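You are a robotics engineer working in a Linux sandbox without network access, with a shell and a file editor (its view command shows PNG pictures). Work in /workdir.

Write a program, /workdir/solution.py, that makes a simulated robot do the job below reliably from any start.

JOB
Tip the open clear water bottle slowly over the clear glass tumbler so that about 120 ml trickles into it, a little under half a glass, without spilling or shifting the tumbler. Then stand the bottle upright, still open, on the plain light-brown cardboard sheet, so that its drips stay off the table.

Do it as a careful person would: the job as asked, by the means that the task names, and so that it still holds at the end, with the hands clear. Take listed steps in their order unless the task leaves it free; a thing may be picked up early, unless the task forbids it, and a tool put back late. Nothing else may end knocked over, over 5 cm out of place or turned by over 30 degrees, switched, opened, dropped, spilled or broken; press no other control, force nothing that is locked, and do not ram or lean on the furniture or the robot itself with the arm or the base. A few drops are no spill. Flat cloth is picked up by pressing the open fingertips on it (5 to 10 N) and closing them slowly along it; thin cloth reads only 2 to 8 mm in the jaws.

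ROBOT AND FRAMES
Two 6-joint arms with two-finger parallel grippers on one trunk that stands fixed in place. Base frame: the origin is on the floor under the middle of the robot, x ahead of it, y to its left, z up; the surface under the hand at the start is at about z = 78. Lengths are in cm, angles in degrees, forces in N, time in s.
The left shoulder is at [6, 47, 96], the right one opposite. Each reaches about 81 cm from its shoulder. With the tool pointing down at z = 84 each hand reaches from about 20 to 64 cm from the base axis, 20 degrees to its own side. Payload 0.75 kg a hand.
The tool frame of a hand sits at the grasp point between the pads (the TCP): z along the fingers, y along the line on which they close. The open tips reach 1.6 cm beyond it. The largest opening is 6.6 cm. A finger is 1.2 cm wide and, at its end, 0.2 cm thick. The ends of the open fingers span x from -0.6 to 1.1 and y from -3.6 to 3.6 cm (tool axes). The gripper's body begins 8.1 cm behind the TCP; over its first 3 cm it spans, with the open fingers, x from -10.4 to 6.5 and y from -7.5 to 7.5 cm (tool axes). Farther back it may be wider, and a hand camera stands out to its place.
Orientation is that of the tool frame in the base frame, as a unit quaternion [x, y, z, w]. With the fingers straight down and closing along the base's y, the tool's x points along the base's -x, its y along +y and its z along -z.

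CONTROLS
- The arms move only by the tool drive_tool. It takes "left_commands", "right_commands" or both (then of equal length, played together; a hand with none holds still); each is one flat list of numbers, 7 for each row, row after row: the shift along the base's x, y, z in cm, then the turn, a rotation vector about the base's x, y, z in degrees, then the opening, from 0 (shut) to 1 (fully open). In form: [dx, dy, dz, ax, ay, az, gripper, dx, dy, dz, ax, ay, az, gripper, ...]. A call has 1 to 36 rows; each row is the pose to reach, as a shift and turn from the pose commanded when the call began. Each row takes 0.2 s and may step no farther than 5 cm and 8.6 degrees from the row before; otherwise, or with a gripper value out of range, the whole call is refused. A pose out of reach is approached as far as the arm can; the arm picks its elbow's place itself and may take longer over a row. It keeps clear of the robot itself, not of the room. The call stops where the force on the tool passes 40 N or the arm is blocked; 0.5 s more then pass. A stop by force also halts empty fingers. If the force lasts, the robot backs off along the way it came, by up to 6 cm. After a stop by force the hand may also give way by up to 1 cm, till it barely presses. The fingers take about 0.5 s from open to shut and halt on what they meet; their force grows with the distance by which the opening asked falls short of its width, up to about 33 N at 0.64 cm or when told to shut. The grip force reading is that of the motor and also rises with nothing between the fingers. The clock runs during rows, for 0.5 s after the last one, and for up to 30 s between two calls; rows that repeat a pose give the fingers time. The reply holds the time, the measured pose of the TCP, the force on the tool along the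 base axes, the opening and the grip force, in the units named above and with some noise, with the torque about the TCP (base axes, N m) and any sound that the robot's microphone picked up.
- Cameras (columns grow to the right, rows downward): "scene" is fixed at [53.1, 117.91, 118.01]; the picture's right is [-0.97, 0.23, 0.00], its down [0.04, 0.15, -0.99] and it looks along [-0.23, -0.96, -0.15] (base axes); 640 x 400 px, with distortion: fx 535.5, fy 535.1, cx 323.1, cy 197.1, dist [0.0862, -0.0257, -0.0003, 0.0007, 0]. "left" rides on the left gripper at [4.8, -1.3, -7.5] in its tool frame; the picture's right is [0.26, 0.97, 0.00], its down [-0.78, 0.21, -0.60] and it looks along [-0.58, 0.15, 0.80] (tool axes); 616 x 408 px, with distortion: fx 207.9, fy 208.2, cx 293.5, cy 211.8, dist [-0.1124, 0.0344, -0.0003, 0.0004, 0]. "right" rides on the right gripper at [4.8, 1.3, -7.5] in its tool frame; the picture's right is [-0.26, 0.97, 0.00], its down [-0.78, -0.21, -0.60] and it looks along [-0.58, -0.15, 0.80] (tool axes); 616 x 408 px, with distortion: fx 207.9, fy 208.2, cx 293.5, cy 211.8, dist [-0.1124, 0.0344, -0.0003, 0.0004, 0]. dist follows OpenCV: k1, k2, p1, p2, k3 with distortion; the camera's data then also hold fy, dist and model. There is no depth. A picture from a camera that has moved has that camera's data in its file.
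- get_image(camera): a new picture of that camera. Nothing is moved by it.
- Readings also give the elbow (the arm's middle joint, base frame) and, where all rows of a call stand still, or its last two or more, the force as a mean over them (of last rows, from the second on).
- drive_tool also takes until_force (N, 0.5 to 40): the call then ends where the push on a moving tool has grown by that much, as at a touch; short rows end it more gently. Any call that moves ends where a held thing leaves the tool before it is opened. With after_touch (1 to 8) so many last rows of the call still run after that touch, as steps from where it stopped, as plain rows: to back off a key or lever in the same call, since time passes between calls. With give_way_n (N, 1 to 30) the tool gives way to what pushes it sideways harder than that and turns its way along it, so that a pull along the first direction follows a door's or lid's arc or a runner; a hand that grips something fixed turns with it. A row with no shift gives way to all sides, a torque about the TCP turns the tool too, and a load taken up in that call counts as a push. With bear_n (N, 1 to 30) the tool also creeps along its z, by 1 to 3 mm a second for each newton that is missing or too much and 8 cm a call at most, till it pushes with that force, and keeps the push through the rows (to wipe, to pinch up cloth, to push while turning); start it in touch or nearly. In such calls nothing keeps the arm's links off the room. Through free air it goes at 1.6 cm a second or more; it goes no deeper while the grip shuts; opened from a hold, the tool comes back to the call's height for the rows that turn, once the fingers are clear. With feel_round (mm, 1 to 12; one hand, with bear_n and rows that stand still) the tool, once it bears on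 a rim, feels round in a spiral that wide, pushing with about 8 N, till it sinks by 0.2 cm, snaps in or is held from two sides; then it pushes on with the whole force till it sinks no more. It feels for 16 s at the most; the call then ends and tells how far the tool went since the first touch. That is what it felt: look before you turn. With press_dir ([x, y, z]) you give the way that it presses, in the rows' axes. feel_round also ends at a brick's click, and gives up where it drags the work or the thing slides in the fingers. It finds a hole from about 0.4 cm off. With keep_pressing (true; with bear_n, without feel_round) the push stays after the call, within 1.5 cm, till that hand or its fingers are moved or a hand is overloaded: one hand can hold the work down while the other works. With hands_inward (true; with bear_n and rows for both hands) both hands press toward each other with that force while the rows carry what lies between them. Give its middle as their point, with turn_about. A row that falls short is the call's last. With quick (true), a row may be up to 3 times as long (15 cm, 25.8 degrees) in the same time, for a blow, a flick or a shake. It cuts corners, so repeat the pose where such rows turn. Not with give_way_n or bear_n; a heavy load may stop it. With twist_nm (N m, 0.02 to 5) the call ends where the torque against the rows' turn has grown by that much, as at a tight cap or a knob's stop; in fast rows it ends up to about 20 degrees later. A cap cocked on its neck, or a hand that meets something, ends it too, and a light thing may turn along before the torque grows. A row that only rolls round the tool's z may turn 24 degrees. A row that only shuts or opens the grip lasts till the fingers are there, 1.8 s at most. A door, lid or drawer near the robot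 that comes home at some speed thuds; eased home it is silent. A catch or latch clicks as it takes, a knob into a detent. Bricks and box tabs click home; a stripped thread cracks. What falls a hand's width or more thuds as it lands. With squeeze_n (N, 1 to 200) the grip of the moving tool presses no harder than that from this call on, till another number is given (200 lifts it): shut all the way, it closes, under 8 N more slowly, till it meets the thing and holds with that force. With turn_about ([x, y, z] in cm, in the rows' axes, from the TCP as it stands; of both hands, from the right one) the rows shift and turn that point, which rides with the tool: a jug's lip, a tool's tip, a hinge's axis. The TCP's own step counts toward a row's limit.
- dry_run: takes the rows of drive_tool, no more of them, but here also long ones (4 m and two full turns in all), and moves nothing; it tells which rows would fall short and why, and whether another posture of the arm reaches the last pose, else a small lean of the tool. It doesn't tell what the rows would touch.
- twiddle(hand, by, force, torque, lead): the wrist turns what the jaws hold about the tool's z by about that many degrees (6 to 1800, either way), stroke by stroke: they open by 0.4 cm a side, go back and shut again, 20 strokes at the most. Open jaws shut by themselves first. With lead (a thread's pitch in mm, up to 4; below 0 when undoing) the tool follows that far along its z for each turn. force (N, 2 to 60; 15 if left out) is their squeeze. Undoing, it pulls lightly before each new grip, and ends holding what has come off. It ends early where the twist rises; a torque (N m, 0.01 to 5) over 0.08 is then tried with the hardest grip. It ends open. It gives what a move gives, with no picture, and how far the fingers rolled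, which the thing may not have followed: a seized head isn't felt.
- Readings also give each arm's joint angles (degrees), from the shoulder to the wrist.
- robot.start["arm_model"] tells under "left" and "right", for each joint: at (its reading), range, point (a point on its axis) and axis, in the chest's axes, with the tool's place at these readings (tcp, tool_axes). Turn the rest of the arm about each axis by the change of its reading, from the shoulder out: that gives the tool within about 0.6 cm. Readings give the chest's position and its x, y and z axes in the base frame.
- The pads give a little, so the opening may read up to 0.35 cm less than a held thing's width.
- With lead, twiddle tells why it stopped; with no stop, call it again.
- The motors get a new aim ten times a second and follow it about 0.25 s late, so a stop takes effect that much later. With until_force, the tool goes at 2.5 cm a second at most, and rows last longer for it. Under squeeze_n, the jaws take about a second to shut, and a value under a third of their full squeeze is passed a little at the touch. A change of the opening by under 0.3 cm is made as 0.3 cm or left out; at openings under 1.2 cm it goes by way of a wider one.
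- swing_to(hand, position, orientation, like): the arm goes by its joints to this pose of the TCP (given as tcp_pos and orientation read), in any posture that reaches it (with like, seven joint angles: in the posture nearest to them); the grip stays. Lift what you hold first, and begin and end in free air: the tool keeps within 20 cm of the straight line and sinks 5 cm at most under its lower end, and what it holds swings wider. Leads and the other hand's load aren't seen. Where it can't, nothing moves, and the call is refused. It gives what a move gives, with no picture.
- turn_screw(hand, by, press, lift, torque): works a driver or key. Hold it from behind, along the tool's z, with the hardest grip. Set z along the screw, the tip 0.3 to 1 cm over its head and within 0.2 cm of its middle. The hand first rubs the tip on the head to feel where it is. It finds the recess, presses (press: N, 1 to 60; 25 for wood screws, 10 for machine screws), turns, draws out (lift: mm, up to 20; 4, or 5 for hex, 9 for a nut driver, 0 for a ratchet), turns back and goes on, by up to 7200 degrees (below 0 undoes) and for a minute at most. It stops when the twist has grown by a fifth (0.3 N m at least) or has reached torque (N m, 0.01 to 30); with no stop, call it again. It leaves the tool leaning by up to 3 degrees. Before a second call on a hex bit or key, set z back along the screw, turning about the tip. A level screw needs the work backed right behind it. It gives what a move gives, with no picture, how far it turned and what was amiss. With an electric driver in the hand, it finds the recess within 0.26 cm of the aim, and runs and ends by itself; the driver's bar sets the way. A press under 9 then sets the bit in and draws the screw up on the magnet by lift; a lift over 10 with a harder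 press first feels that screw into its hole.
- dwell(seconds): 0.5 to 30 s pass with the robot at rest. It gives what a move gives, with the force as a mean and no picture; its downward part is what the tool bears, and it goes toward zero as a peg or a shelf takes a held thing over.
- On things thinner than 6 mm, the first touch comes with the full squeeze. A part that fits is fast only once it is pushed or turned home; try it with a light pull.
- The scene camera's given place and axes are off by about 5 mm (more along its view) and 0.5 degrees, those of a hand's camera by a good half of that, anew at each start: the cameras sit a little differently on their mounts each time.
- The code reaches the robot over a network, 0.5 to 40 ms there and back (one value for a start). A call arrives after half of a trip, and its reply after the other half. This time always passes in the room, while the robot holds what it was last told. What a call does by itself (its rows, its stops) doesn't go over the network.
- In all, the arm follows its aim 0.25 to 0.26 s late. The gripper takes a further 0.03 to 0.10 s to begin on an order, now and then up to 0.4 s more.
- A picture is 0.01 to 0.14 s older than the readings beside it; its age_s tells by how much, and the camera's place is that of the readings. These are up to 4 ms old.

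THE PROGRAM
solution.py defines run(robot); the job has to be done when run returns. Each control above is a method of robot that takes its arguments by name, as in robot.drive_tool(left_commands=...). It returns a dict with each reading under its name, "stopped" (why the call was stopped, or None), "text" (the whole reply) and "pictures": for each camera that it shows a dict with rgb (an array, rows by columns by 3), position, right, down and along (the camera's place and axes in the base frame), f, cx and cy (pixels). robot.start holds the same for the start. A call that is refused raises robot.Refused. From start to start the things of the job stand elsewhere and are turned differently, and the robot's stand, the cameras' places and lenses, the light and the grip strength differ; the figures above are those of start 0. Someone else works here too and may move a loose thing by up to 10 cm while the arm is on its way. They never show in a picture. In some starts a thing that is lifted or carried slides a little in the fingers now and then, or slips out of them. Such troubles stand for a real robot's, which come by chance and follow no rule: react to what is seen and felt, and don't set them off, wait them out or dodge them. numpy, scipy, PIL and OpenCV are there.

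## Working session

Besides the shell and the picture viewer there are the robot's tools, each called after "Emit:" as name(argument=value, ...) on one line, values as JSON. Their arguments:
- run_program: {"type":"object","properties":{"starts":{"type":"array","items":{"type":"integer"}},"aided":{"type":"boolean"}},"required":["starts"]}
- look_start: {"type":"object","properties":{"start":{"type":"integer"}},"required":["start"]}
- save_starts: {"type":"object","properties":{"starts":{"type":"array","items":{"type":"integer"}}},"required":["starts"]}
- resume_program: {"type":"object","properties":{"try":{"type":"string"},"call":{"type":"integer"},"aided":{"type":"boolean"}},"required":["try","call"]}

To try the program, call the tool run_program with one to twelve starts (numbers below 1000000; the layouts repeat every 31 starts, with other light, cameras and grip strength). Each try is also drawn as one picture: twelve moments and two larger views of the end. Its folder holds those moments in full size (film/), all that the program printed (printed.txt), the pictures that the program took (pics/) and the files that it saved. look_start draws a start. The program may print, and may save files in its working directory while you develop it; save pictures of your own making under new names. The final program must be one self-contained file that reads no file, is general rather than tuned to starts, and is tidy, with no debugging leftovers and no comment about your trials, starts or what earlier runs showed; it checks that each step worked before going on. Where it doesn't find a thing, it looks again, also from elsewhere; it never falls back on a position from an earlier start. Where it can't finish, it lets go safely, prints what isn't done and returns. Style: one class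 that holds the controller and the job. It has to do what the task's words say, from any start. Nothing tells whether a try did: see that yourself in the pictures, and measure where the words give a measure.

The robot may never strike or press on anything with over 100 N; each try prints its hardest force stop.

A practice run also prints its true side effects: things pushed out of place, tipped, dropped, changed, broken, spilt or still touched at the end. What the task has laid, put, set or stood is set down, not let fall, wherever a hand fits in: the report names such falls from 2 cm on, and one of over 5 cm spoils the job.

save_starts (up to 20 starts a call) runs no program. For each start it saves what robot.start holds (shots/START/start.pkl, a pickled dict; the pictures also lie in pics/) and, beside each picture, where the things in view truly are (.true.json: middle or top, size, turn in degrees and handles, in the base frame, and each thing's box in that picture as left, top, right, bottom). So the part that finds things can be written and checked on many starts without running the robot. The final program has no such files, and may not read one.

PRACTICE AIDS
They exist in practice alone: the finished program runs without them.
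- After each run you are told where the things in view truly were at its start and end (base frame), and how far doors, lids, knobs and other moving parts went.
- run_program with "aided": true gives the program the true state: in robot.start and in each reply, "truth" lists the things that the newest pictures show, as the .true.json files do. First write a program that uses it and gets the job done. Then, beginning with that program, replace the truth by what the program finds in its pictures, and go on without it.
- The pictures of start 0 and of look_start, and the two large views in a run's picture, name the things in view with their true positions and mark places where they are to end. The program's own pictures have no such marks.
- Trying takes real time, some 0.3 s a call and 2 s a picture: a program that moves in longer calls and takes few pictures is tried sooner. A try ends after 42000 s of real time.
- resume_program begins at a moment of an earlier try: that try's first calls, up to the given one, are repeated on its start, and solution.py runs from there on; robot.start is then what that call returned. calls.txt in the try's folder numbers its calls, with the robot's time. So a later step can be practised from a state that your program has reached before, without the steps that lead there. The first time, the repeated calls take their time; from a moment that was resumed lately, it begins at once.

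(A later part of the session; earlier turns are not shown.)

View /workdir/view/a.png

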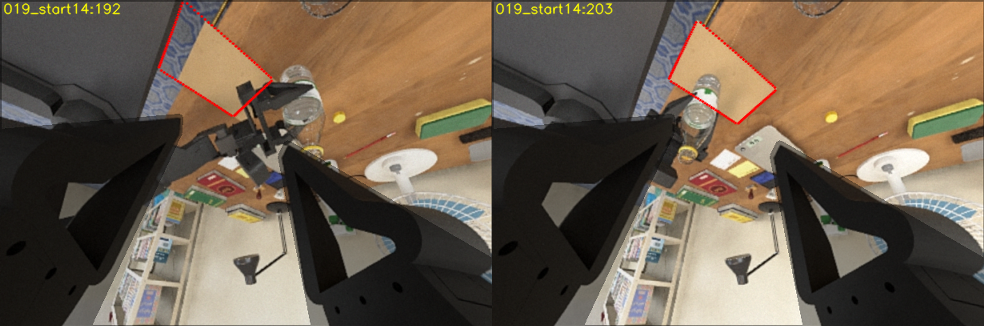

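```bash
cd /workdir && wc -l src/* && cat build.sh && cat src/a_head.py && cat src/b_vision.py
```

```text
  131 src/a_head.py
  221 src/b_vision.py
  295 src/c_find.py
  214 src/d_plan.py
  644 src/e_job.py
 1505 total
#!/bin/bash
# build.sh [dev file]
cd /workdir
if [ -z "$1" ]; then cat src/[a-z]_*.py > solution.py; else cat src/[a-z]_*.py devlib.py "$@" > solution.py; fi
python3 -c "import ast;ast.parse(open('solution.py').read())" && wc -l solution.py
"""Pour about 120 ml from the water bottle into the tumbler, then stand the bottle on the cardboard.

One hand takes the bottle from the side and tips it by rolling its wrist. The other hand's camera
watches the bottle's mouth and the water level. Lengths are in cm, angles in degrees, volumes in ml.
"""
from contextlib import suppress
from types import SimpleNamespace

import cv2
import numpy as np
from scipy import ndimage
from scipy.spatial.transform import Rotation

UP = np.array([0.0, 0.0, 1.0])
CIRCLE = np.array([[np.cos(a), np.sin(a), 0.0] for a in np.radians(np.arange(0, 360, 45))])
TABLE = 78.0
SIDES = {"left": 1, "right": -1}

# The bottle, from its foot up.
BOTTLE_RADIUS, BOTTLE_HEIGHT = 3.2, 21.3
LABEL_LOW, LABEL_HIGH = 6.25, 11.3
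RING_RADIUS, RING_HEIGHT = 1.5, 19.95
MOUTH_RADIUS = 1.2

# The tumbler; its inside is a cone.
RIM_RADIUS, RIM_HEIGHT = 3.85, 9.2
FLOOR_RADIUS, FLOOR_HEIGHT = 3.34, 1.2
BASE_RADIUS = 3.37
INNER_RIM_RADIUS = 3.7

# The sheet. Tints are the logarithms of green and of blue over red; the sheet's is given over the wood's.
SHEET_HALF, SHEET_THICKNESS = np.array([11.5, 7.9]), 0.2
WOOD_TINT, SHEET_TINT = np.array([-0.31, -0.68]), np.array([0.14, 0.21])

TOPS = {"bottle": BOTTLE_HEIGHT, "tumbler": RIM_HEIGHT, "sheet": SHEET_THICKNESS}

# The arms.
UPPER_ARM, FOREARM, WRIST_TO_TCP, ELBOW_OFFSET = 30.6, 30.0, 20.0, 11.3
# Outline of a finger as its camera sees it: tool x, distance out from the pad, tool z.
FINGER = np.array([[-0.77, 0.0, -2.0], [-0.06, 0.0, 1.6], [0.91, 0.0, 1.6], [1.35, 1.37, -1.0]])
# The hand as balls: tool x, y, z and radius.
HAND = np.array([[0, 3.6, 0, 1], [0, -3.6, 0, 1], [0, 5, -5, 2], [0, -5, -5, 2], [0, 6, -9.5, 2],
                 [0, -6, -9.5, 2], [4.5, 0, -8.5, 2], [-8, 0, -9.5, 3], [0, 0, -14, 4], [0, 0, -20, 4.5]])
BEAM_FRONT, BEAM_TOP = 18.0, 83.0  # the beam that carries the arms

# The way of doing the job.
AMOUNT, LEEWAY = 120.0, 14.0
GRIP_HEIGHT, GRIP_DEPTH, GRIP_PITCH, SQUEEZE = 9.5, 0.7, 12.0, 20.0
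LOST_GAP = 4.3  # the fingers come closer than this only without the bottle's body between them
STAND_OFF = 14.0  # from here the hand goes straight in to the bottle
LIFTING_SPAN = 49.0  # with the wrist much farther out than this, the shoulder cannot lift the full bottle
BEARING = 11.0  # N: the downward reading at which the hand takes over most of the bottle's weight
CARRY_HEIGHT, CLEAR_HEIGHT = 5.0, 12.5  # of the bottle's foot: as a rule, and while the tumbler is out of sight
HIGH = 113.0  # the hand clears everything on the table at this height
READY_TILT, POUR_TILT, MAX_TILT = 60.0, 82.0, 92.0
LIP_BEFORE_MIDDLE, LIP_OVER_RIM = 0.8, 3.6  # at POUR_TILT
BLIND_TILT = 5.5  # the most to tip on while water runs and its level doesn't show
GAUGE_FACTOR = 1.04  # the level shows a little lower than it is
TRICKLE, STOPPING_TIME = 6.0, 0.3  # ml a second; how long the stream runs on when it is to stop

# Where to search, and the poses to search from: x, y to the hand's own side, z, yaw, pitch.
AREA = np.array([16.0, -48.0]), np.array([70.0, 40.0])
SURVEYS = [[(26, 17, 113, 0, 88), (29, 17, 117, -14, 62)],
           [(24, 28, 113, -35, 92), (38, 12, 116, 0, 80), (36, 24, 115, -40, 60)],
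           [(22, 12, 115, 20, 85), (30, 12, 116, 15, 55), (44, 20, 113, -20, 75)]]
LOOKOUTS = [(0, 20), (40, 14), (-40, 14), (0, 30), (0, 10)]  # for one thing: swerve and distance
PARKED = (27, 34, 115, -25, 70)

# The estimate: each arm's joint offsets, then x and y of each thing.
SLOTS = {"left": slice(0, 7), "right": slice(7, 14),
         "bottle": slice(14, 16), "tumbler": slice(16, 18), "sheet": slice(18, 20)}
JOINT_ERRORS = np.array([0.9, 1.0, 0.0, 1.2, 2.8, 2.0, 2.4])


class Failure(Exception):
    """A step of the job cannot be finished."""


class Setback(Exception):
    """The bottle has to be put down and taken anew."""


# ---------------------------------------------------------------- geometry

def unit(v):
    return v / np.linalg.norm(v, axis=-1, keepdims=True)


def heading(angle):
    """The level unit vector with this azimuth."""
    return np.array([np.cos(np.radians(angle)), np.sin(np.radians(angle)), 0.0])


def azimuth(v):
    return np.degrees(np.arctan2(v[1], v[0]))


def at_height(point, z):
    return np.array([point[0], point[1], z])


def apart(a, b):
    """Distance of two points as seen from above."""
    return np.hypot(a[0] - b[0], a[1] - b[1])


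def turn(vector):
    return Rotation.from_rotvec(vector, degrees=True).as_matrix()


def turn_between(start, end):
    return Rotation.from_matrix(end @ start.T).as_rotvec(degrees=True)


def tilt(axis):
    return np.degrees(np.arccos(np.clip(axis[2], -1, 1)))


def tool_frame(yaw, pitch):
    """Tool axes for fingers that point along yaw and dip by pitch, with the camera below them."""
    along = heading(yaw) * np.cos(np.radians(pitch)) - UP * np.sin(np.radians(pitch))
    across = heading(yaw + 90)
    return np.stack([np.cross(across, along), across, along], axis=1)


def spokes(axis, toward, angles):
    """Unit vectors square to the axis, at these angles from the side that faces `toward`."""
    front = unit(toward - axis * (toward @ axis))
    angles = np.radians(angles)[:, None]
    return np.cos(angles) * front + np.sin(angles) * np.cross(axis, front)


# ---------------------------------------------------------------- pictures

def project(shot, points):
    """Pixels of points in the base frame; those behind the camera land outside the picture."""
    local = (points - shot.position) @ shot.axes.T
    xy = np.clip(local[..., :2] / np.maximum(local[..., 2:], 1e-3), -5, 5)
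    r2 = (xy ** 2).sum(-1, keepdims=True)
    return xy * (1 + r2 * (shot.dist[0] + r2 * shot.dist[1])) * shot.focal + shot.centre


def sample(image, pixels):
    pixels = np.asarray(pixels, np.float32)
    grid = pixels.reshape(len(pixels), -1, 2)
    values = cv2.remap(image, grid, None, cv2.INTER_LINEAR, borderMode=cv2.BORDER_REPLICATE)
    return values.reshape(pixels.shape[:-1] + image.shape[2:])


def finger_outline(side, gap):
    return np.stack([FINGER[:, 0], side * (gap / 2 + FINGER[:, 1]), FINGER[:, 2]], axis=1)


def make_shot(picture, mount, tcp, tool, gap=None):
    """A hand camera's picture as log colours, with its pose and the part that is clear of fingers."""
    shot = SimpleNamespace(
        tcp=tcp, tool=tool, position=tcp + tool @ mount.position, axes=mount.axes @ tool.T,
        focal=np.array([picture["f"], picture.get("fy", picture["f"])]),
        centre=np.array([picture["cx"], picture["cy"]]), dist=picture.get("dist", (0, 0)),
        colour=np.log(np.asarray(picture["rgb"], np.float32) + 12))
    free = np.zeros(shot.colour.shape[:2], np.uint8)
    free[2:-2, 2:-2] = 1
    for side in (-1, 1) if gap is not None else ():
        corners = project(shot, tcp + finger_outline(side, gap) @ tool.T)
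        corners[[0, 3]] = corners[[1, 2]] + 900 * unit(corners[[0, 3]] - corners[[1, 2]])
        cv2.fillPoly(free, [np.int32(corners)], 0)
        cv2.polylines(free, [np.int32(corners)], True, 0, 7)
    shot.free = free.astype(np.float32)
    return shot


def camera_axes(picture):
    return np.array([picture["right"], picture["down"], picture["along"]], float)


def find_mount(picture, tcp, tool, gap):
    """Where a camera sits on its hand, set right by the fingers that it sees."""
    mount = SimpleNamespace(axes=camera_axes(picture) @ tool, given=(picture["position"] - tcp) @ tool)
    mount.position = mount.given
    mount.position = mount.given - fit_fingers(make_shot(picture, mount, tcp, tool), gap)
    mount.view = make_shot(picture, mount, np.zeros(3), np.eye(3), gap)
    mount.margins = cv2.distanceTransform(np.uint8(mount.view.free), cv2.DIST_L2, 3)
    return mount


def darkness(colour):
    return -colour.mean(-1)


def greenness(colour):
    return colour[..., 1] - np.maximum(colour[..., 0], colour[..., 2])


def yellowness(colour):
    return np.maximum(colour[..., 1] - colour[..., 2] - np.abs(colour[..., 0] - colour[..., 1]), 0)


def whiteness(colour):
    return saturate(0.3 - np.ptp(colour, axis=-1), 0.1) * saturate(colour.mean(-1) - 4.3, 0.3)


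def greyness(colour):
    """Rises from wood to water, glass and paper."""
    return colour[..., 2] - colour[..., 0]


CONTRASTS = np.array([[1, 1, 1], [-3, 0, 3], [-2, 4, -2]]).T / 3  # brightness and two tints
STEP = 0.5  # pixels between the samples across an outline


def rise(values, blur):
    """Height of a step up along the second axis."""
    return ndimage.gaussian_filter1d(values, blur / STEP, 1, order=1, mode="nearest") * 2.5 * blur / STEP


def ridge(values, half_width):
    """How far a value stands out over both its neighbours along the second axis."""
    smooth = ndimage.gaussian_filter1d(values, max(0.5, half_width / 4) / STEP, 1, mode="nearest")
    k = int(round(half_width / STEP))
    padded = np.pad(smooth, ((0, 0), (k, k)), mode="edge")
    return smooth - np.maximum(padded[:, :-2 * k], padded[:, 2 * k:])


def saturate(values, half):
    values = np.maximum(values, 0)
    return values / (values + half)


def curve(points, inward, cue, weight=1.0):
    """A piece of outline; `cue` rates colour profiles that run across it toward `inward`."""
    return SimpleNamespace(points=points, inward=inward, cue=cue, weight=weight)


def across(shot, piece):
    pixels = project(shot, piece.points)
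    normals = unit(np.gradient(pixels, axis=0)[:, ::-1] * [1, -1] + 1e-9)
    inward = project(shot, piece.points + 0.05 * piece.inward) - pixels
    return pixels, normals * np.where((normals * inward).sum(1) < 0, -1, 1)[:, None]


def responses(shot, piece, reach):
    """Cue values across a piece of outline, and where they can be seen."""
    pixels, normals = across(shot, piece)
    offsets = np.arange(-reach, reach + STEP / 2, STEP)
    spots = pixels[:, None] + offsets[:, None] * normals[:, None]
    return piece.cue(sample(shot.colour, spots)), sample(shot.free, spots) > 0.99


def rate_outline(shot, pieces):
    """For each piece of an outline, its mean cue and the share of it that is in view."""
    match, in_view = [], []
    for piece in pieces:
        values, seen = responses(shot, piece, 12)
        middle = values.shape[1] // 2
        seen = seen[:, middle]
        match.append(values[seen, middle - 1:middle + 2].max(1).mean() if seen.any() else 0.0)
        in_view.append(seen.mean())
    return np.array(match), np.array(in_view)


def align(shot, outline, spread, prior=0.02):
    """Find the parameters at which outline(parameters) lies best on the picture.

    A cross-entropy search, from blurred cues to sharp ones, around zero and within about
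    `spread`. Gives the parameters and the outline's rating there.
    """
    rng = np.random.default_rng(0)
    spread = np.asarray(spread, float)
    best = np.zeros(len(spread))
    for scope in (1.0, 0.35, 0.12):
        pieces = outline(best * spread)
        pixels, normals = (np.vstack(part) for part in zip(*(across(shot, p) for p in pieces)))
        moved = [np.vstack([p.points for p in outline((best + 0.01 * e) * spread)])
                 for e in np.eye(len(best))]
        slopes = np.stack([((project(shot, m) - pixels) * normals).sum(1) / 0.01 for m in moved])
        sway = np.linalg.norm(slopes, axis=0)
        reach = int(np.clip(2.5 * scope * np.median(sway), 4, 70)) + 8
        table = []
        for piece in pieces:
            values, seen = responses(shot, piece, reach)
            table.append(np.where(seen, values, 0.15) * piece.weight / len(values))
        table = np.vstack(table) / sum(p.weight for p in pieces)
        mean, cover = np.zeros(len(best)), np.eye(len(best)) * scope ** 2
        for blur in np.geomspace(max(0.35 * scope * np.median(sway), 0.5), 0.4, 10):
            soft = ndimage.gaussian_filter1d(table, blur / STEP, 1, mode="nearest")
            tries = rng.multivariate_normal(mean, cover, 900)
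            index = np.clip((tries @ slopes + reach) / STEP + 0.5, 0, table.shape[1] - 1).astype(int)
            score = soft[np.arange(len(soft)), index].sum(1)
            score -= prior / (1 + blur) * ((best + tries) ** 2).sum(1) / 2
            elite = tries[np.argsort(score)[-60:]]
            mean, cover = elite.mean(0), 1.5 * np.cov(elite.T).reshape(cover.shape) + 0.1 * cover
        best = best + mean
    return (best * spread, *rate_outline(shot, outline(best * spread)))


def lean(axis, angles):
    """The axis turned by two small angles about directions square to it."""
    return turn(angles @ spokes(axis, np.array([0.3, 0.2, -0.1]) + np.cross(axis, UP), [0, 90])) @ axis


def fit_fingers(shot, gap):
    """How far the fingers appear from where they should, in the tool's axes."""
    def cue(profiles):
        return saturate(rise(darkness(profiles), 1.2), 0.4)

    def outline(shift):
        pieces = []
        for side in (-1, 1):
            corners = shot.tcp + (finger_outline(side, gap) + shift) @ shot.tool.T
            for start, end in zip(corners[:-1], corners[1:]):
                points = start + np.linspace(0.1, 0.9, 12)[:, None] * (end - start)
                pieces.append(curve(points, unit(corners.mean(0) - points), cue))
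        return pieces

    return align(shot, outline, [0.35] * 3)[0]


def ring_outline(shot, centre, axis, span):
    """The yellow ring at the bottle's neck, to `span` degrees either side of its near point.

    From below it is dark amber, and the bottle's shoulder hides its far half.
    """
    view = shot.position - centre
    from_below = unit(view) @ axis < -0.4
    half_width = np.clip(0.35 * shot.focal[0] / np.linalg.norm(view), 2.5, 6)

    def cue(profiles):
        return saturate(ridge(-greyness(profiles) / 2 if from_below else yellowness(profiles), half_width), 0.12)

    circle = spokes(axis, view, np.linspace(-1, 1, 36) * (min(span, 85) if from_below else span))
    return curve(centre + RING_RADIUS * circle, -circle, cue)


def bottle_outline(shot, foot, axis, waist=BOTTLE_RADIUS):
    """The label's two green borders and two sides, and the ring."""
    view = shot.position - foot
    distance = np.linalg.norm(view - axis * (view @ axis))
    flank = np.degrees(np.arccos(min(BOTTLE_RADIUS / distance, 0.9)))
    arc = BOTTLE_RADIUS * spokes(axis, view, np.linspace(-0.9, 0.9, 30) * flank)

    def border(profiles):
        return saturate(rise(greenness(profiles), 1.2), 0.1)

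    def side(profiles):
        return saturate(np.linalg.norm(rise(profiles, 1.0), axis=-1), 0.25)

    pieces = [curve(foot + LABEL_LOW * axis + arc, axis, border),
              curve(foot + LABEL_HIGH * axis + arc, -axis, border)]
    heights = np.linspace(LABEL_LOW + 0.1, LABEL_HIGH - 0.1, 24)[:, None]
    for spoke in spokes(axis, view, [-flank, flank]):
        pieces.append(curve(foot + heights * axis + waist * spoke, -spoke, side, 0.8))
    return pieces + [ring_outline(shot, foot + RING_HEIGHT * axis, axis, 130)]
```

```bash
cd /workdir && cat src/c_find.py
```

```text
def tumbler_outline(shot, foot, axis):
    """The dark rim, the greyish floor and the near edge of the base."""
    view = shot.position - foot
    zoom = shot.focal[0] / np.linalg.norm(view - RIM_HEIGHT * axis)

    def rim(profiles):
        return saturate(ridge(darkness(profiles), np.clip(0.3 * zoom, 2.0, 4)), 0.15)

    def floor(profiles):
        return saturate(rise(greyness(profiles), 1.5), 0.08)

    circle = spokes(axis, view, np.linspace(-175, 175, 60))
    return [curve(foot + RIM_HEIGHT * axis + RIM_RADIUS * circle, -circle, rim, 1.5),
            curve(foot + FLOOR_HEIGHT * axis + FLOOR_RADIUS * circle, -circle, floor),
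            curve(foot + BASE_RADIUS * circle[20:40], -circle[20:40], floor, 0.4)]


def fit_standing(shot, outline, foot, axis, pivot, shift, angle):
    """A round thing near a guessed pose, which may be off by `shift` and by `angle` about `pivot`."""
    def pose(x):
        leaning = lean(axis, x[3:])
        return foot + x[:3] + pivot * (axis - leaning), leaning

    x, match, in_view = align(shot, lambda x: outline(shot, *pose(x)), [shift] * 3 + [angle] * 2)
    found_foot, found_axis = pose(x)
    return SimpleNamespace(foot=found_foot, axis=found_axis, match=match, in_view=in_view)


def table_grid(low, high, pitch):
    x, y = np.meshgrid(np.arange(low[0], high[0], pitch), np.arange(low[1], high[1], pitch), indexing="ij")
    return np.stack([x, y, np.full_like(x, TABLE)], axis=-1)


def peaks(score, spacing, count):
    """Indices of the highest local maxima of a map."""
    tops = np.argwhere((score == ndimage.maximum_filter(score, spacing)) & (score > 0))
    return [tuple(top) for top in tops[np.argsort(-score[tuple(tops.T)])[:count]]]


def rim_candidates(shot, low, high, count=4):
    """Spots over which a dark circle of about the rim's size shows at the rim's height."""
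    pitch, margin = 0.2, 5.5
    spots = table_grid(low - margin, high + margin, pitch)
    pixels = project(shot, spots + RIM_HEIGHT * UP)
    plan = cv2.GaussianBlur(sample(darkness(shot.colour), pixels), (0, 0), 0.7)
    free = sample(shot.free, pixels)

    def shifted(image, offset):
        matrix = np.float32([[1, 0, -offset[1] / pitch], [0, 1, -offset[0] / pitch]])
        return cv2.warpAffine(image, matrix, image.shape[::-1], borderMode=cv2.BORDER_REPLICATE)

    radii = RIM_RADIUS * np.array([0.86, 0.93, 1.0, 1.07, 1.15])
    score = np.zeros((len(radii),) + plan.shape, np.float32)
    for angle in range(0, 180, 10):
        way = heading(angle)
        line = plan - np.maximum(shifted(plan, 0.6 * way), shifted(plan, -0.6 * way))
        line = cv2.dilate(saturate(line, 0.12) * free, np.ones((2, 2)))
        for total, radius in zip(score, radii):
            total += shifted(line, radius * way) + shifted(line, -radius * way)
    return [spots[top] for top in peaks(score.max(0), 15, count)]


def bottle_candidates(shot, low, high, count=5):
    """Spots over which a yellow ring shows at the neck's height and green at the label's."""
    def stripes(image, half):
        thin = cv2.morphologyEx(cv2.GaussianBlur(image, (0, 0), 0.7), cv2.MORPH_TOPHAT, np.ones((13, 13)))
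        return saturate(thin, half) * shot.free

    def along(image, blur, height, points):
        soft = cv2.GaussianBlur(cv2.dilate(image, np.ones((blur, blur))), (0, 0), blur / 3)
        return sample(soft, project(shot, spots[:, :, None] + height * UP + points)).mean(-1)

    spots = table_grid(low, high, 0.5)
    front = unit((shot.position - spots) * [1, 1, 0])[:, :, None]
    angles = np.radians(np.linspace(-60, 60, 7))[:, None]
    arc = BOTTLE_RADIUS * (np.cos(angles) * front + np.sin(angles) * np.cross(UP, front))
    colour = cv2.GaussianBlur(shot.colour, (0, 0), 0.7)
    green = saturate(greenness(colour), 0.08) * shot.free
    white = whiteness(colour) * shot.free
    ring = along(stripes(yellowness(shot.colour), 0.25), 5, RING_HEIGHT,
                 RING_RADIUS * spokes(UP, heading(0), np.arange(0, 360, 30)))
    label = (along(green, 7, LABEL_LOW, arc) + along(green, 7, LABEL_HIGH, arc)
             + along(white, 5, LABEL_HIGH - 1.5, arc))
    return [spots[top] for top in peaks(label * ring ** 2, 9, count)]


def sighting(fit, height, depth_noise, quality):
    """Add to a fit its best-known point, which lies at `height` on its axis, and how good it is."""
    fit.height, fit.point = height, fit.foot + height * fit.axis
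    fit.depth_noise, fit.quality = depth_noise, quality * (tilt(fit.axis) < 14)
    return fit


def best_fit(fits, least):
    best = max(fits, key=lambda fit: fit.quality, default=None)
    return best if best is not None and best.quality >= least else None


def fit_bottle(shot, foot, axis, shift, angle):
    fit = fit_standing(shot, bottle_outline, foot, axis, (LABEL_LOW + LABEL_HIGH) / 2, shift, angle)
    lower, upper, *sides, ring = fit.match * fit.in_view
    fit.label = np.cbrt(lower * upper * np.mean(sides))
    band = BOTTLE_RADIUS * spokes(fit.axis, shot.position - fit.foot, np.linspace(-60, 60, 25))
    white = whiteness(sample(shot.colour, project(shot, fit.foot + 9.5 * fit.axis + band))).mean()
    return sighting(fit, 12.0, 6e-4, np.cbrt(lower * np.mean(sides) * ring) * min(white / 0.4, 1.0))


def seek_bottle(shot, foot):
    """The bottle close ahead of the hand, whose camera may point some degrees off."""
    seeds = [foot + aside * shot.tool[:, 1] + up * UP for aside in (0, -2, 2, -4, 4) for up in (-1, 1)]
    fits = [fit_bottle(shot, seed, UP, 1.2, 4.0) for seed in seeds]
    return max(fits, key=lambda fit: fit.label + 0.3 * fit.match[-1])


def fit_grip(shot, grip, gap):
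    """The held bottle's foot and axis in the tool's frame; it may have slid and swung on the pads."""
    pad = grip.foot - grip.axis * (grip.foot @ grip.axis)

    def pose(x, slide):
        swing = turn([0, x[3], x[4]])
        return pad + x[:3] + swing @ (grip.foot - pad + slide * grip.axis), swing @ grip.axis

    def outline(foot, axis):
        return bottle_outline(shot, shot.tcp + shot.tool @ foot, shot.tool @ axis, (gap / 2 + BOTTLE_RADIUS) / 2)

    def search(slide, swing, spread):
        start = np.array([0, 0, 0, swing, 0])
        x, match, in_view = align(shot, lambda x: outline(*pose(start + x, slide)), spread)
        lower, upper, _, _, ring = np.maximum(match * in_view + 0.12 * (1 - in_view), 0.05)
        foot, axis = pose(start + x, slide)
        return SimpleNamespace(foot=foot, axis=axis, quality=np.cbrt(lower * upper * ring))

    narrow, wide = [0.25, 0.1, 0.15, 1.5, 0.7], [0.8, 0.2, 0.4, 5, 1.2]
    fits = [search(0, 0, narrow), search(0, 0, wide), search(-1.5, 0, wide)]
    if best_fit(fits, 0.35) is None:
        fits += [search(slide, swing, wide) for slide in (0, -3) for swing in (0, -12, 12, -24, 24, -36)]
    return best_fit(fits, 0.2)


def fit_tumbler(shot, foot, shift):
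    fit = fit_standing(shot, tumbler_outline, foot, UP, RIM_HEIGHT, shift, 4.0)
    rim, floor, _ = fit.match * fit.in_view
    return sighting(fit, RIM_HEIGHT, 2.5e-4, rim ** 0.75 * min(floor, 0.5) ** 0.25)


def confirm_tumbler(shot, foot):
    """The tumbler, if it is where it is expected; there a fainter rim will do."""
    fit = fit_tumbler(shot, foot, 1.5)
    rim, floor, base = fit.match * fit.in_view
    clear = fit.quality > 0.34 or (fit.quality > 0.15 and floor > 0.3 and base > 0.38)
    return fit if clear and apart(fit.foot, foot) < 2.5 else None


def still_there(shot, tumbler):
    """Whether the tumbler's base shows where it was fitted, for a camera that has not moved."""
    base = rate_outline(shot, tumbler_outline(shot, tumbler.foot, tumbler.axis))[0][2]
    return base > 0.6 * tumbler.match[2]


def find_tumbler(shot, low, high):
    return best_fit([fit_tumbler(shot, spot, 1.5) for spot in rim_candidates(shot, low, high)], 0.36)


def find_bottle(shot, low, high):
    return best_fit([fit_bottle(shot, spot, UP, 1.5, 4.0) for spot in bottle_candidates(shot, low, high)], 0.42)


def sheet_outline(centre, axes):
    def edge(profiles):
        return np.sqrt(saturate(rise(profiles[..., 1], 1.2), 0.15)
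                       * saturate(rise(profiles[..., 1] - profiles[..., 0], 1.8), 0.06))

    corners = centre + np.array([[1, 1], [1, -1], [-1, -1], [-1, 1]]) * SHEET_HALF @ axes[:, :2].T
    return [curve(np.linspace(start, end, 32)[1:-1], unit(2 * centre - start - end), edge)
            for start, end in zip(corners, np.roll(corners, 1, axis=0))]


def find_sheet(shot, low, high):
    """The rectangle that is a little paler and less red than the wood round it."""
    pitch, margin = 0.5, 16
    spots = table_grid(low - margin, high + margin, pitch)
    pixels = project(shot, spots)
    colour, free = sample(shot.colour, pixels), sample(shot.free, pixels)
    tint = colour[..., 1:] - colour[..., :1]
    wooden = (free > 0.9) & (np.abs(tint - WOOD_TINT) < [0.15, 0.25]).all(-1)
    if wooden.sum() < 400:
        return None
    off = (tint - np.quantile(tint[wooden], 0.35, axis=0) - SHEET_TINT) / [0.07, 0.13]
    evidence = np.float32((np.exp(-(off ** 2).sum(-1) / 2) - 0.4) * free)
    window = table_grid([-margin] * 2, [margin + pitch] * 2, pitch)
    options = []
    for yaw in range(0, 180, 6):
        outside = (np.abs(window @ turn(yaw * UP)[:, :2]) - SHEET_HALF).max(-1)
        kernel = np.float32(outside < 0) - np.float32((outside >= 0) & (outside < 2.5))
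        score = cv2.filter2D(evidence, -1, kernel / (outside < 0).sum(), borderType=cv2.BORDER_CONSTANT)
        score[((spots[..., :2] < low) | (spots[..., :2] > high)).any(-1)] = 0
        options.append((score.max(), yaw, np.unravel_index(score.argmax(), score.shape)))
    likeness, yaw, top = max(options)
    if likeness < 0.25:
        return None

    def pose(x):
        return spots[top] + x[:3], turn(x[3:]) @ turn(yaw * UP)

    x, match, in_view = align(shot, lambda x: sheet_outline(*pose(x)), [1.5, 1.5, 1.5, 3, 3, 4])
    centre, axes = pose(x)
    edges = np.sort(match * in_view)
    fit = SimpleNamespace(foot=centre - SHEET_THICKNESS * UP, axis=axes[:, 2], yaw=azimuth(axes[:, 0]))
    return best_fit([sighting(fit, SHEET_THICKNESS, 2.5e-4, np.sqrt(edges[1] * edges.mean()))], 0.3)


FINDERS = {"bottle": find_bottle, "tumbler": find_tumbler, "sheet": find_sheet}


def fit_ring(shot, centre, axis):
    """The middle of the yellow ring at the neck near a guess, and how well it shows."""
    def outline(shift):
        return [ring_outline(shot, centre + shift, axis, 175)]

    shift, match, in_view = align(shot, outline, [1.0] * 3, prior=0.04)
    return centre + shift, match[0] * in_view[0]


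def inner_radius(height):
    return np.interp(height, [FLOOR_HEIGHT, RIM_HEIGHT], [FLOOR_RADIUS, INNER_RIM_RADIUS])


def volume_at(level):
    radius = inner_radius(level)
    return np.pi * (level - FLOOR_HEIGHT) * (FLOOR_RADIUS ** 2 + FLOOR_RADIUS * radius + radius ** 2) / 3


def wall_view(shot, tumbler):
    """Colours on a grid over the tumbler's near wall, cleared of drops, with the heights at which
    each line of sight enters the glass and leaves it."""
    heights = np.arange(FLOOR_HEIGHT + 0.15, RIM_HEIGHT - 0.7, 0.05)[:, None, None]
    front = spokes(tumbler.axis, shot.position - tumbler.foot, np.linspace(-50, 50, 41))
    wall = heights * tumbler.axis + inner_radius(heights) * front
    colours = cv2.morphologyEx(sample(shot.colour, project(shot, tumbler.foot + wall)), cv2.MORPH_OPEN, np.ones((7, 3)))
    rays = tumbler.foot + wall - shot.position
    drop, near = rays @ tumbler.axis, wall @ tumbler.axis
    run = rays - drop[..., None] * tumbler.axis
    far = near - 2 * drop * (wall * run).sum(-1) / (run ** 2).sum(-1)
    return SimpleNamespace(colours=colours.reshape(-1, 3) @ CONTRASTS, near=near.ravel(), far=far.ravel())


def water_level(view, earlier, levels):
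    """Which of these levels best explains how the view has changed since an earlier one, at levels[0].

    A level parts the view into the water's side, its top and the empty glass; each part veils the
    earlier colours in its own way. Also gives the share of the change that the level explains.
    """
    def parts(level):
        return (view.near >= level).astype(int) + (view.far >= level)

    def misfit(level):
        labels = np.unique(3 * parts(levels[0]) + parts(level), return_inverse=True)[1]
        members = np.eye(labels.max() + 1)[labels]
        old, new = (c - (members.T @ c / members.sum(0)[:, None])[labels] for c in (earlier.colours, view.colours))
        shine = ((old * new).sum(1) @ members) / ((old ** 2).sum(1) @ members + 1e-6)
        return ((new - shine[labels, None] * old) ** 2).sum()

    misfits = np.array([misfit(level) for level in levels])
    return levels[misfits.argmin()], 1 - misfits.min() / (misfits[0] + 1e-6)


def trend(history):
    """The volume now and its rise per second, by a line through (time, volume) pairs."""
    times, volumes = np.array(history).T
    times = times - times.mean()
    rate = max(times @ volumes / (times @ times + 0.3), 0.0)
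    return volumes.mean() + rate * times[-1], rate


def floor_greyness(shot, tumbler):
    """Rises with the first drops on the tumbler's floor."""
    rings = np.linspace(0.2, 0.9, 8)[:, None, None] * spokes(tumbler.axis, heading(0), np.arange(0, 360, 10))
    floor = tumbler.foot + FLOOR_HEIGHT * tumbler.axis + FLOOR_RADIUS * rings
    return greyness(sample(shot.colour, project(shot, floor))).mean()


def sight_weights(ray, depth_noise):
    """Rows that turn an error of a sighted point into units of its noise, across and along the ray."""
    distance = np.linalg.norm(ray)
    return np.vstack([spokes(unit(ray), UP, [0, 90]) / (0.1 + 0.005 * distance),
                      unit(ray) / (0.1 + depth_noise * distance ** 2)])


def agreeing(sightings):
    """The best group of (shot, fit) pairs that put a thing at the same place, best first."""
    groups = [[s for s in sightings if apart(s[1].point, fit.point) < 8] for _, fit in sightings]
    group = max(groups, key=lambda group: sum(fit.quality ** 2 for _, fit in group), default=[])
    return sorted(group, key=lambda s: -s[1].quality)
```

```bash
cd /workdir && cat src/d_plan.py
```

```text
# ---------------------------------------------------------------- planning

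def arm_joints(shoulder, position, rotation):
    """Waist, shoulder, elbow and the three wrist angles for a pose, and the wrist's distance."""
    wrist = position - WRIST_TO_TCP * rotation[:, 2] - shoulder
    span = np.linalg.norm(wrist)
    rise_angle = np.degrees(np.arcsin(wrist[2] / span))
    half_bend = np.degrees(np.arccos(min(span / (UPPER_ARM + FOREARM), 1.0)))
    dip = half_bend - rise_angle
    upper = 90 - rise_angle - half_bend - ELBOW_OFFSET
    m = tool_frame(azimuth(wrist), dip).T @ rotation
    side = 1.0 if m[0, 2] >= 0 else -1.0
    wrist_angles = np.degrees([np.arctan2(side * m[1, 2], side * m[0, 2]),
                               side * np.arccos(np.clip(m[2, 2], -1, 1)),
                               np.arctan2(side * m[2, 1], -side * m[2, 0])])
    return np.r_[azimuth(wrist), upper, 90 + dip - upper, wrist_angles], span


def strain(shoulder, position, rotation, bend):
    """How awkward a pose is with the wrist bent down (bend 1) or up (-1); over 5 it won't do."""
    angles, span = arm_joints(shoulder, position, rotation)
    closeness = apart(position - WRIST_TO_TCP * rotation[:, 2], shoulder)
    excesses = [(span - 48) / 4.5, (span - 56.5) / 0.5, (26 - closeness) / 4.5, (min(angles[1], 75) - 62) / 5,
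                (18 - bend * angles[4]) / 7, (abs(angles[4]) - 85) / 8,
                (abs(angles[3]) - 70) / 8, (abs(angles[5]) - 150) / 9]
    return sum(max(0.0, e) ** 2 for e in excesses)


def crowding(position, rotation, tumbler, balls=HAND, room=4.0):
    """How near the hand comes to the tumbler and the robot's beam; over 5 it won't do."""
    centres = position + balls[:, :3] @ rotation.T
    gaps = [np.hypot(np.maximum(np.hypot(*(centres - tumbler).T[:2]) - RIM_RADIUS, 0),
                     np.maximum(centres[:, 2] - TABLE - RIM_HEIGHT, 0)),
            np.hypot(np.maximum(centres[:, 0] - BEAM_FRONT, 0), np.maximum(centres[:, 2] - BEAM_TOP, 0)) + 2]
    gaps = np.array([(gap - balls[:, 3]).min() for gap in gaps])
    return (np.maximum(room - gaps, 0) ** 2 + 100 * np.maximum(1 - gaps, 0) ** 2).sum()


def between(start, end, shares):
    """Poses on the straight way from one pose to another."""
    twist = turn_between(start[1], end[1])
    return [(start[0] + s * (end[0] - start[0]), turn(s * twist) @ start[1]) for s in shares]


def bottle_balls(grip, heights):
    return np.array([np.r_[grip.foot + height * grip.axis, BOTTLE_RADIUS] for height in heights])


def plan_slide(shoulder, position, rotation, grip, tumbler):
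    """The shift along the table that brings a far bottle near enough to be lifted."""
    balls = np.vstack([HAND, bottle_balls(grip, [5])])

    def cost(shift):
        return (max(arm_joints(shoulder, position + shift, rotation)[1] - LIFTING_SPAN, 0) ** 2
                + 2 * max(crowding(position + share * shift, rotation, tumbler, balls) for share in (0.5, 1))
                + np.linalg.norm(shift) / 2 + 3 * shift.any())

    inward = azimuth(shoulder - position)
    shifts = [length * heading(inward + swerve) for length in range(0, 11, 2) for swerve in range(-60, 61, 15)]
    return min(shifts, key=cost)


def side_approach(shoulder, foot, tumbler, back):
    """The best direction from which to hold a bottle that stands at foot, and its cost."""
    def cost(yaw):
        rotation = tool_frame(yaw, GRIP_PITCH)
        spots = [foot + GRIP_HEIGHT * UP - d * heading(yaw) for d in np.linspace(-GRIP_DEPTH, back, 4)]
        return (max(strain(shoulder, p, rotation, -1) for p in spots)
                + max(crowding(p, rotation, tumbler) for p in spots) + ((yaw - radial) / 70) ** 2)

    radial = azimuth(foot - shoulder)
    return min((cost(yaw), yaw) for yaw in radial + np.arange(-80, 81, 10))


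def usual_grip():
    """The bottle's foot and axis in the tool's frame when it is held as planned."""
    rotation = tool_frame(0, GRIP_PITCH)
    return SimpleNamespace(foot=(-GRIP_HEIGHT * UP - GRIP_DEPTH * heading(0)) @ rotation, axis=UP @ rotation)


def grip_of(shot, fit):
    return SimpleNamespace(foot=(fit.foot - shot.tcp) @ shot.tool, axis=fit.axis @ shot.tool)


def grip_is_good(grip):
    """Whether the bottle lies in the fingers nearly enough as planned to be tipped."""
    usual = usual_grip()
    slide = grip.foot - usual.foot + GRIP_HEIGHT * (grip.axis - usual.axis)
    return np.linalg.norm(slide) < 3.0 and grip.axis @ usual.axis > np.cos(np.radians(7.5))


def lip_of(foot, axis):
    """The lowest point of the bottle's mouth."""
    return foot + BOTTLE_HEIGHT * axis - MOUTH_RADIUS * unit(UP - axis * axis[2] + 1e-9)


def rolled(upright, grip, sense, angle):
    """The tool rolled about its fingers till the bottle is tipped by angle, to the left for sense 1."""
    rolls = np.arange(0.0, 125.0, 5.0)
    tilts = [tilt(upright @ turn([0, 0, -sense * roll]) @ grip.axis) for roll in rolls]
    return upright @ turn([0, 0, -sense * np.interp(angle, tilts[3:], rolls[3:])])


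def pour_position(upright, grip, sense, rim):
    """Where the TCP has to stay for the lip to pass over the middle of the rim."""
    rotation = rolled(upright, grip, sense, POUR_TILT)
    axis = rotation @ grip.axis
    goal = rim + LIP_OVER_RIM * UP - LIP_BEFORE_MIDDLE * unit(at_height(axis, 0))
    return goal - lip_of(rotation @ grip.foot, axis)


def plan_pour(shoulder, grip, sense, tumbler):
    """The best direction from which to hold the bottle for pouring, and its cost."""
    def cost(yaw):
        upright = tool_frame(yaw, GRIP_PITCH)
        position = pour_position(upright, grip, sense, at_height(tumbler, TABLE + RIM_HEIGHT))
        poses = [(at_height(position, TABLE + GRIP_HEIGHT + CARRY_HEIGHT), upright),
                 (position, rolled(upright, grip, sense, MAX_TILT))]
        too_far = max(arm_joints(shoulder, position, upright)[1] - LIFTING_SPAN, 0)
        return max(strain(shoulder, *pose, -1) for pose in poses) + (too_far / 2.5) ** 2 + ((yaw - radial) / 70) ** 2

    radial = azimuth(tumbler - shoulder)
    return min((cost(yaw), yaw) for yaw in radial + np.arange(-60, 61, 5))


def plan_place(shoulder, centre, sheet_yaw, tumbler):
    """The best spot on the sheet and direction for standing the bottle there, and their cost."""
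    sides = np.stack([heading(sheet_yaw), heading(sheet_yaw + 90)])
    toward = np.sign(sides @ (shoulder - centre))
    options = []
    for offset in [np.array([along, aside]) for along in (-3, 0, 2, 4, 6) for aside in (-1.5, 0, 1.5, 2.7)]:
        spot = centre + (offset * toward) @ sides
        cost, yaw = side_approach(shoulder, spot, tumbler, 7.0)
        options.append((cost + 6 * ((offset / (SHEET_HALF - BOTTLE_RADIUS)) ** 2).sum(), spot, yaw))
    return min(options, key=lambda option: option[0])


def waypoints(stops, spacing):
    """Poses at about this spacing on the way from the first stop through the others."""
    poses = []
    for start, end in zip(stops, stops[1:]):
        count = int(np.linalg.norm(end[0] - start[0]) / spacing) + 1
        poses += between(start, end, np.arange(1, count + 1) / count)
    return poses


def plan_carry(shoulder, start, end, grip, tumbler):
    """Stops by which the upright bottle gets past the tumbler: straight on, round it or over it."""
    balls = np.vstack([HAND, bottle_balls(grip, (0, 4, 8))])

    def cost(stops):
        poses = waypoints(stops, 2.5)
        spans = [arm_joints(shoulder, *pose)[1] for pose in poses]
        nearness = [crowding(*pose, tumbler, balls, 5.0) for pose in poses]
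        return (2 * max(nearness) + sum(nearness) / 2 + max(strain(shoulder, *pose, -1) for pose in poses) / 2
                + max(max(spans) - max(spans[-1], LIFTING_SPAN), 0) ** 2 + len(poses) / 8 + len(stops) / 2)

    def by_way_of(angles):
        points = [at_height(tumbler + 14 * heading(angle), end[0][2]) for angle in angles]
        lengths = np.cumsum([apart(a, b) for a, b in zip([start[0]] + points, points + [end[0]])])
        rotations = [rotation for _, rotation in between(start, end, lengths / lengths[-1])]
        return [start, *zip(points, rotations), end]

    high = TABLE + CLEAR_HEIGHT + 2 - (start[1] @ grip.foot)[2]
    over = [start, (at_height(start[0], high), start[1]), (at_height(end[0], high), end[1]), end]
    arcs = [[0], [0, 50], [0, -50], [0, 50, 100], [0, -50, -100]]
    rounds = [by_way_of(np.add(first, arc)) for first in range(0, 360, 30) for arc in arcs]
    return min([[start, end], over] + rounds, key=cost)


def hidden_share(camera, points, balls):
    """The share of the points that these balls hide from the camera."""
    rays, centres = points - camera, balls[:, :3] - camera
    along = np.clip(centres @ rays.T / (rays ** 2).sum(1), 0, 1)
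    misses = np.linalg.norm(centres[:, None] - along[..., None] * rays, axis=-1) - balls[:, 3:]
    return (misses.min(0) < 0).mean()


def plan_look(shoulder, mount, other_arm, points, target, distance, elevation, toward, lowest):
    """A tool pose that has the points in clear view, from about this far off the target, this steeply
    and in the direction `toward`. The TCP stays above `lowest`, and the hand off the other arm."""
    options = []
    for bearing in azimuth(target - shoulder) + np.arange(-40, 41, 20):
        for extra in (0, 2, 4, 7, 10, 14, 19, 25):
            camera = target + (distance + extra) * (np.tan(np.radians(elevation)) * UP - heading(bearing))
            camera[2] = max(camera[2], lowest + 4)
            room = np.linalg.norm(other_arm[:, :3] - camera - 5 * heading(bearing), axis=1) - other_arm[:, 3]
            wish = ((extra / 4) ** 2 + ((bearing - toward) / 30) ** 2 + (max(12 - room.min(), 0) / 1.5) ** 2
                    + 8 * hidden_share(camera, points, other_arm))
            for swerve in (-8, 0, 8):
                for pitch in range(30, 100, 6):
                    rotation = tool_frame(bearing + swerve, pitch)
                    position = camera - rotation @ mount.position
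                    margin = sample(mount.margins, project(mount.view, (points - position) @ rotation)[None]).min()
                    if margin > 0:
                        effort = max(strain(shoulder, at_height(position, z), rotation, 1)
                                     for z in (position[2], max(position[2], HIGH)))
                        options.append((wish + effort + (max(24 - margin, 0) / 8) ** 2, position, rotation))
    if not options:
        raise Failure("no place to watch from")
    return min(options, key=lambda option: option[0])[1:]


def joint_lines(model, angles):
    """Direction and a point of each joint's axis at these readings, in the chest's axes."""
    rotation, origin = np.eye(3), np.zeros(3)
    axes, points = [], []
    for at, angle, axis, point in zip(model["at"], angles, model["axis"], model["point"]):
        axes.append(rotation @ axis)
        points.append(rotation @ point + origin)
        step = turn((angle - at) * axes[-1])
        rotation, origin = step @ rotation, step @ (origin - points[-1]) + points[-1]
    return np.array(axes), np.array(points)
```

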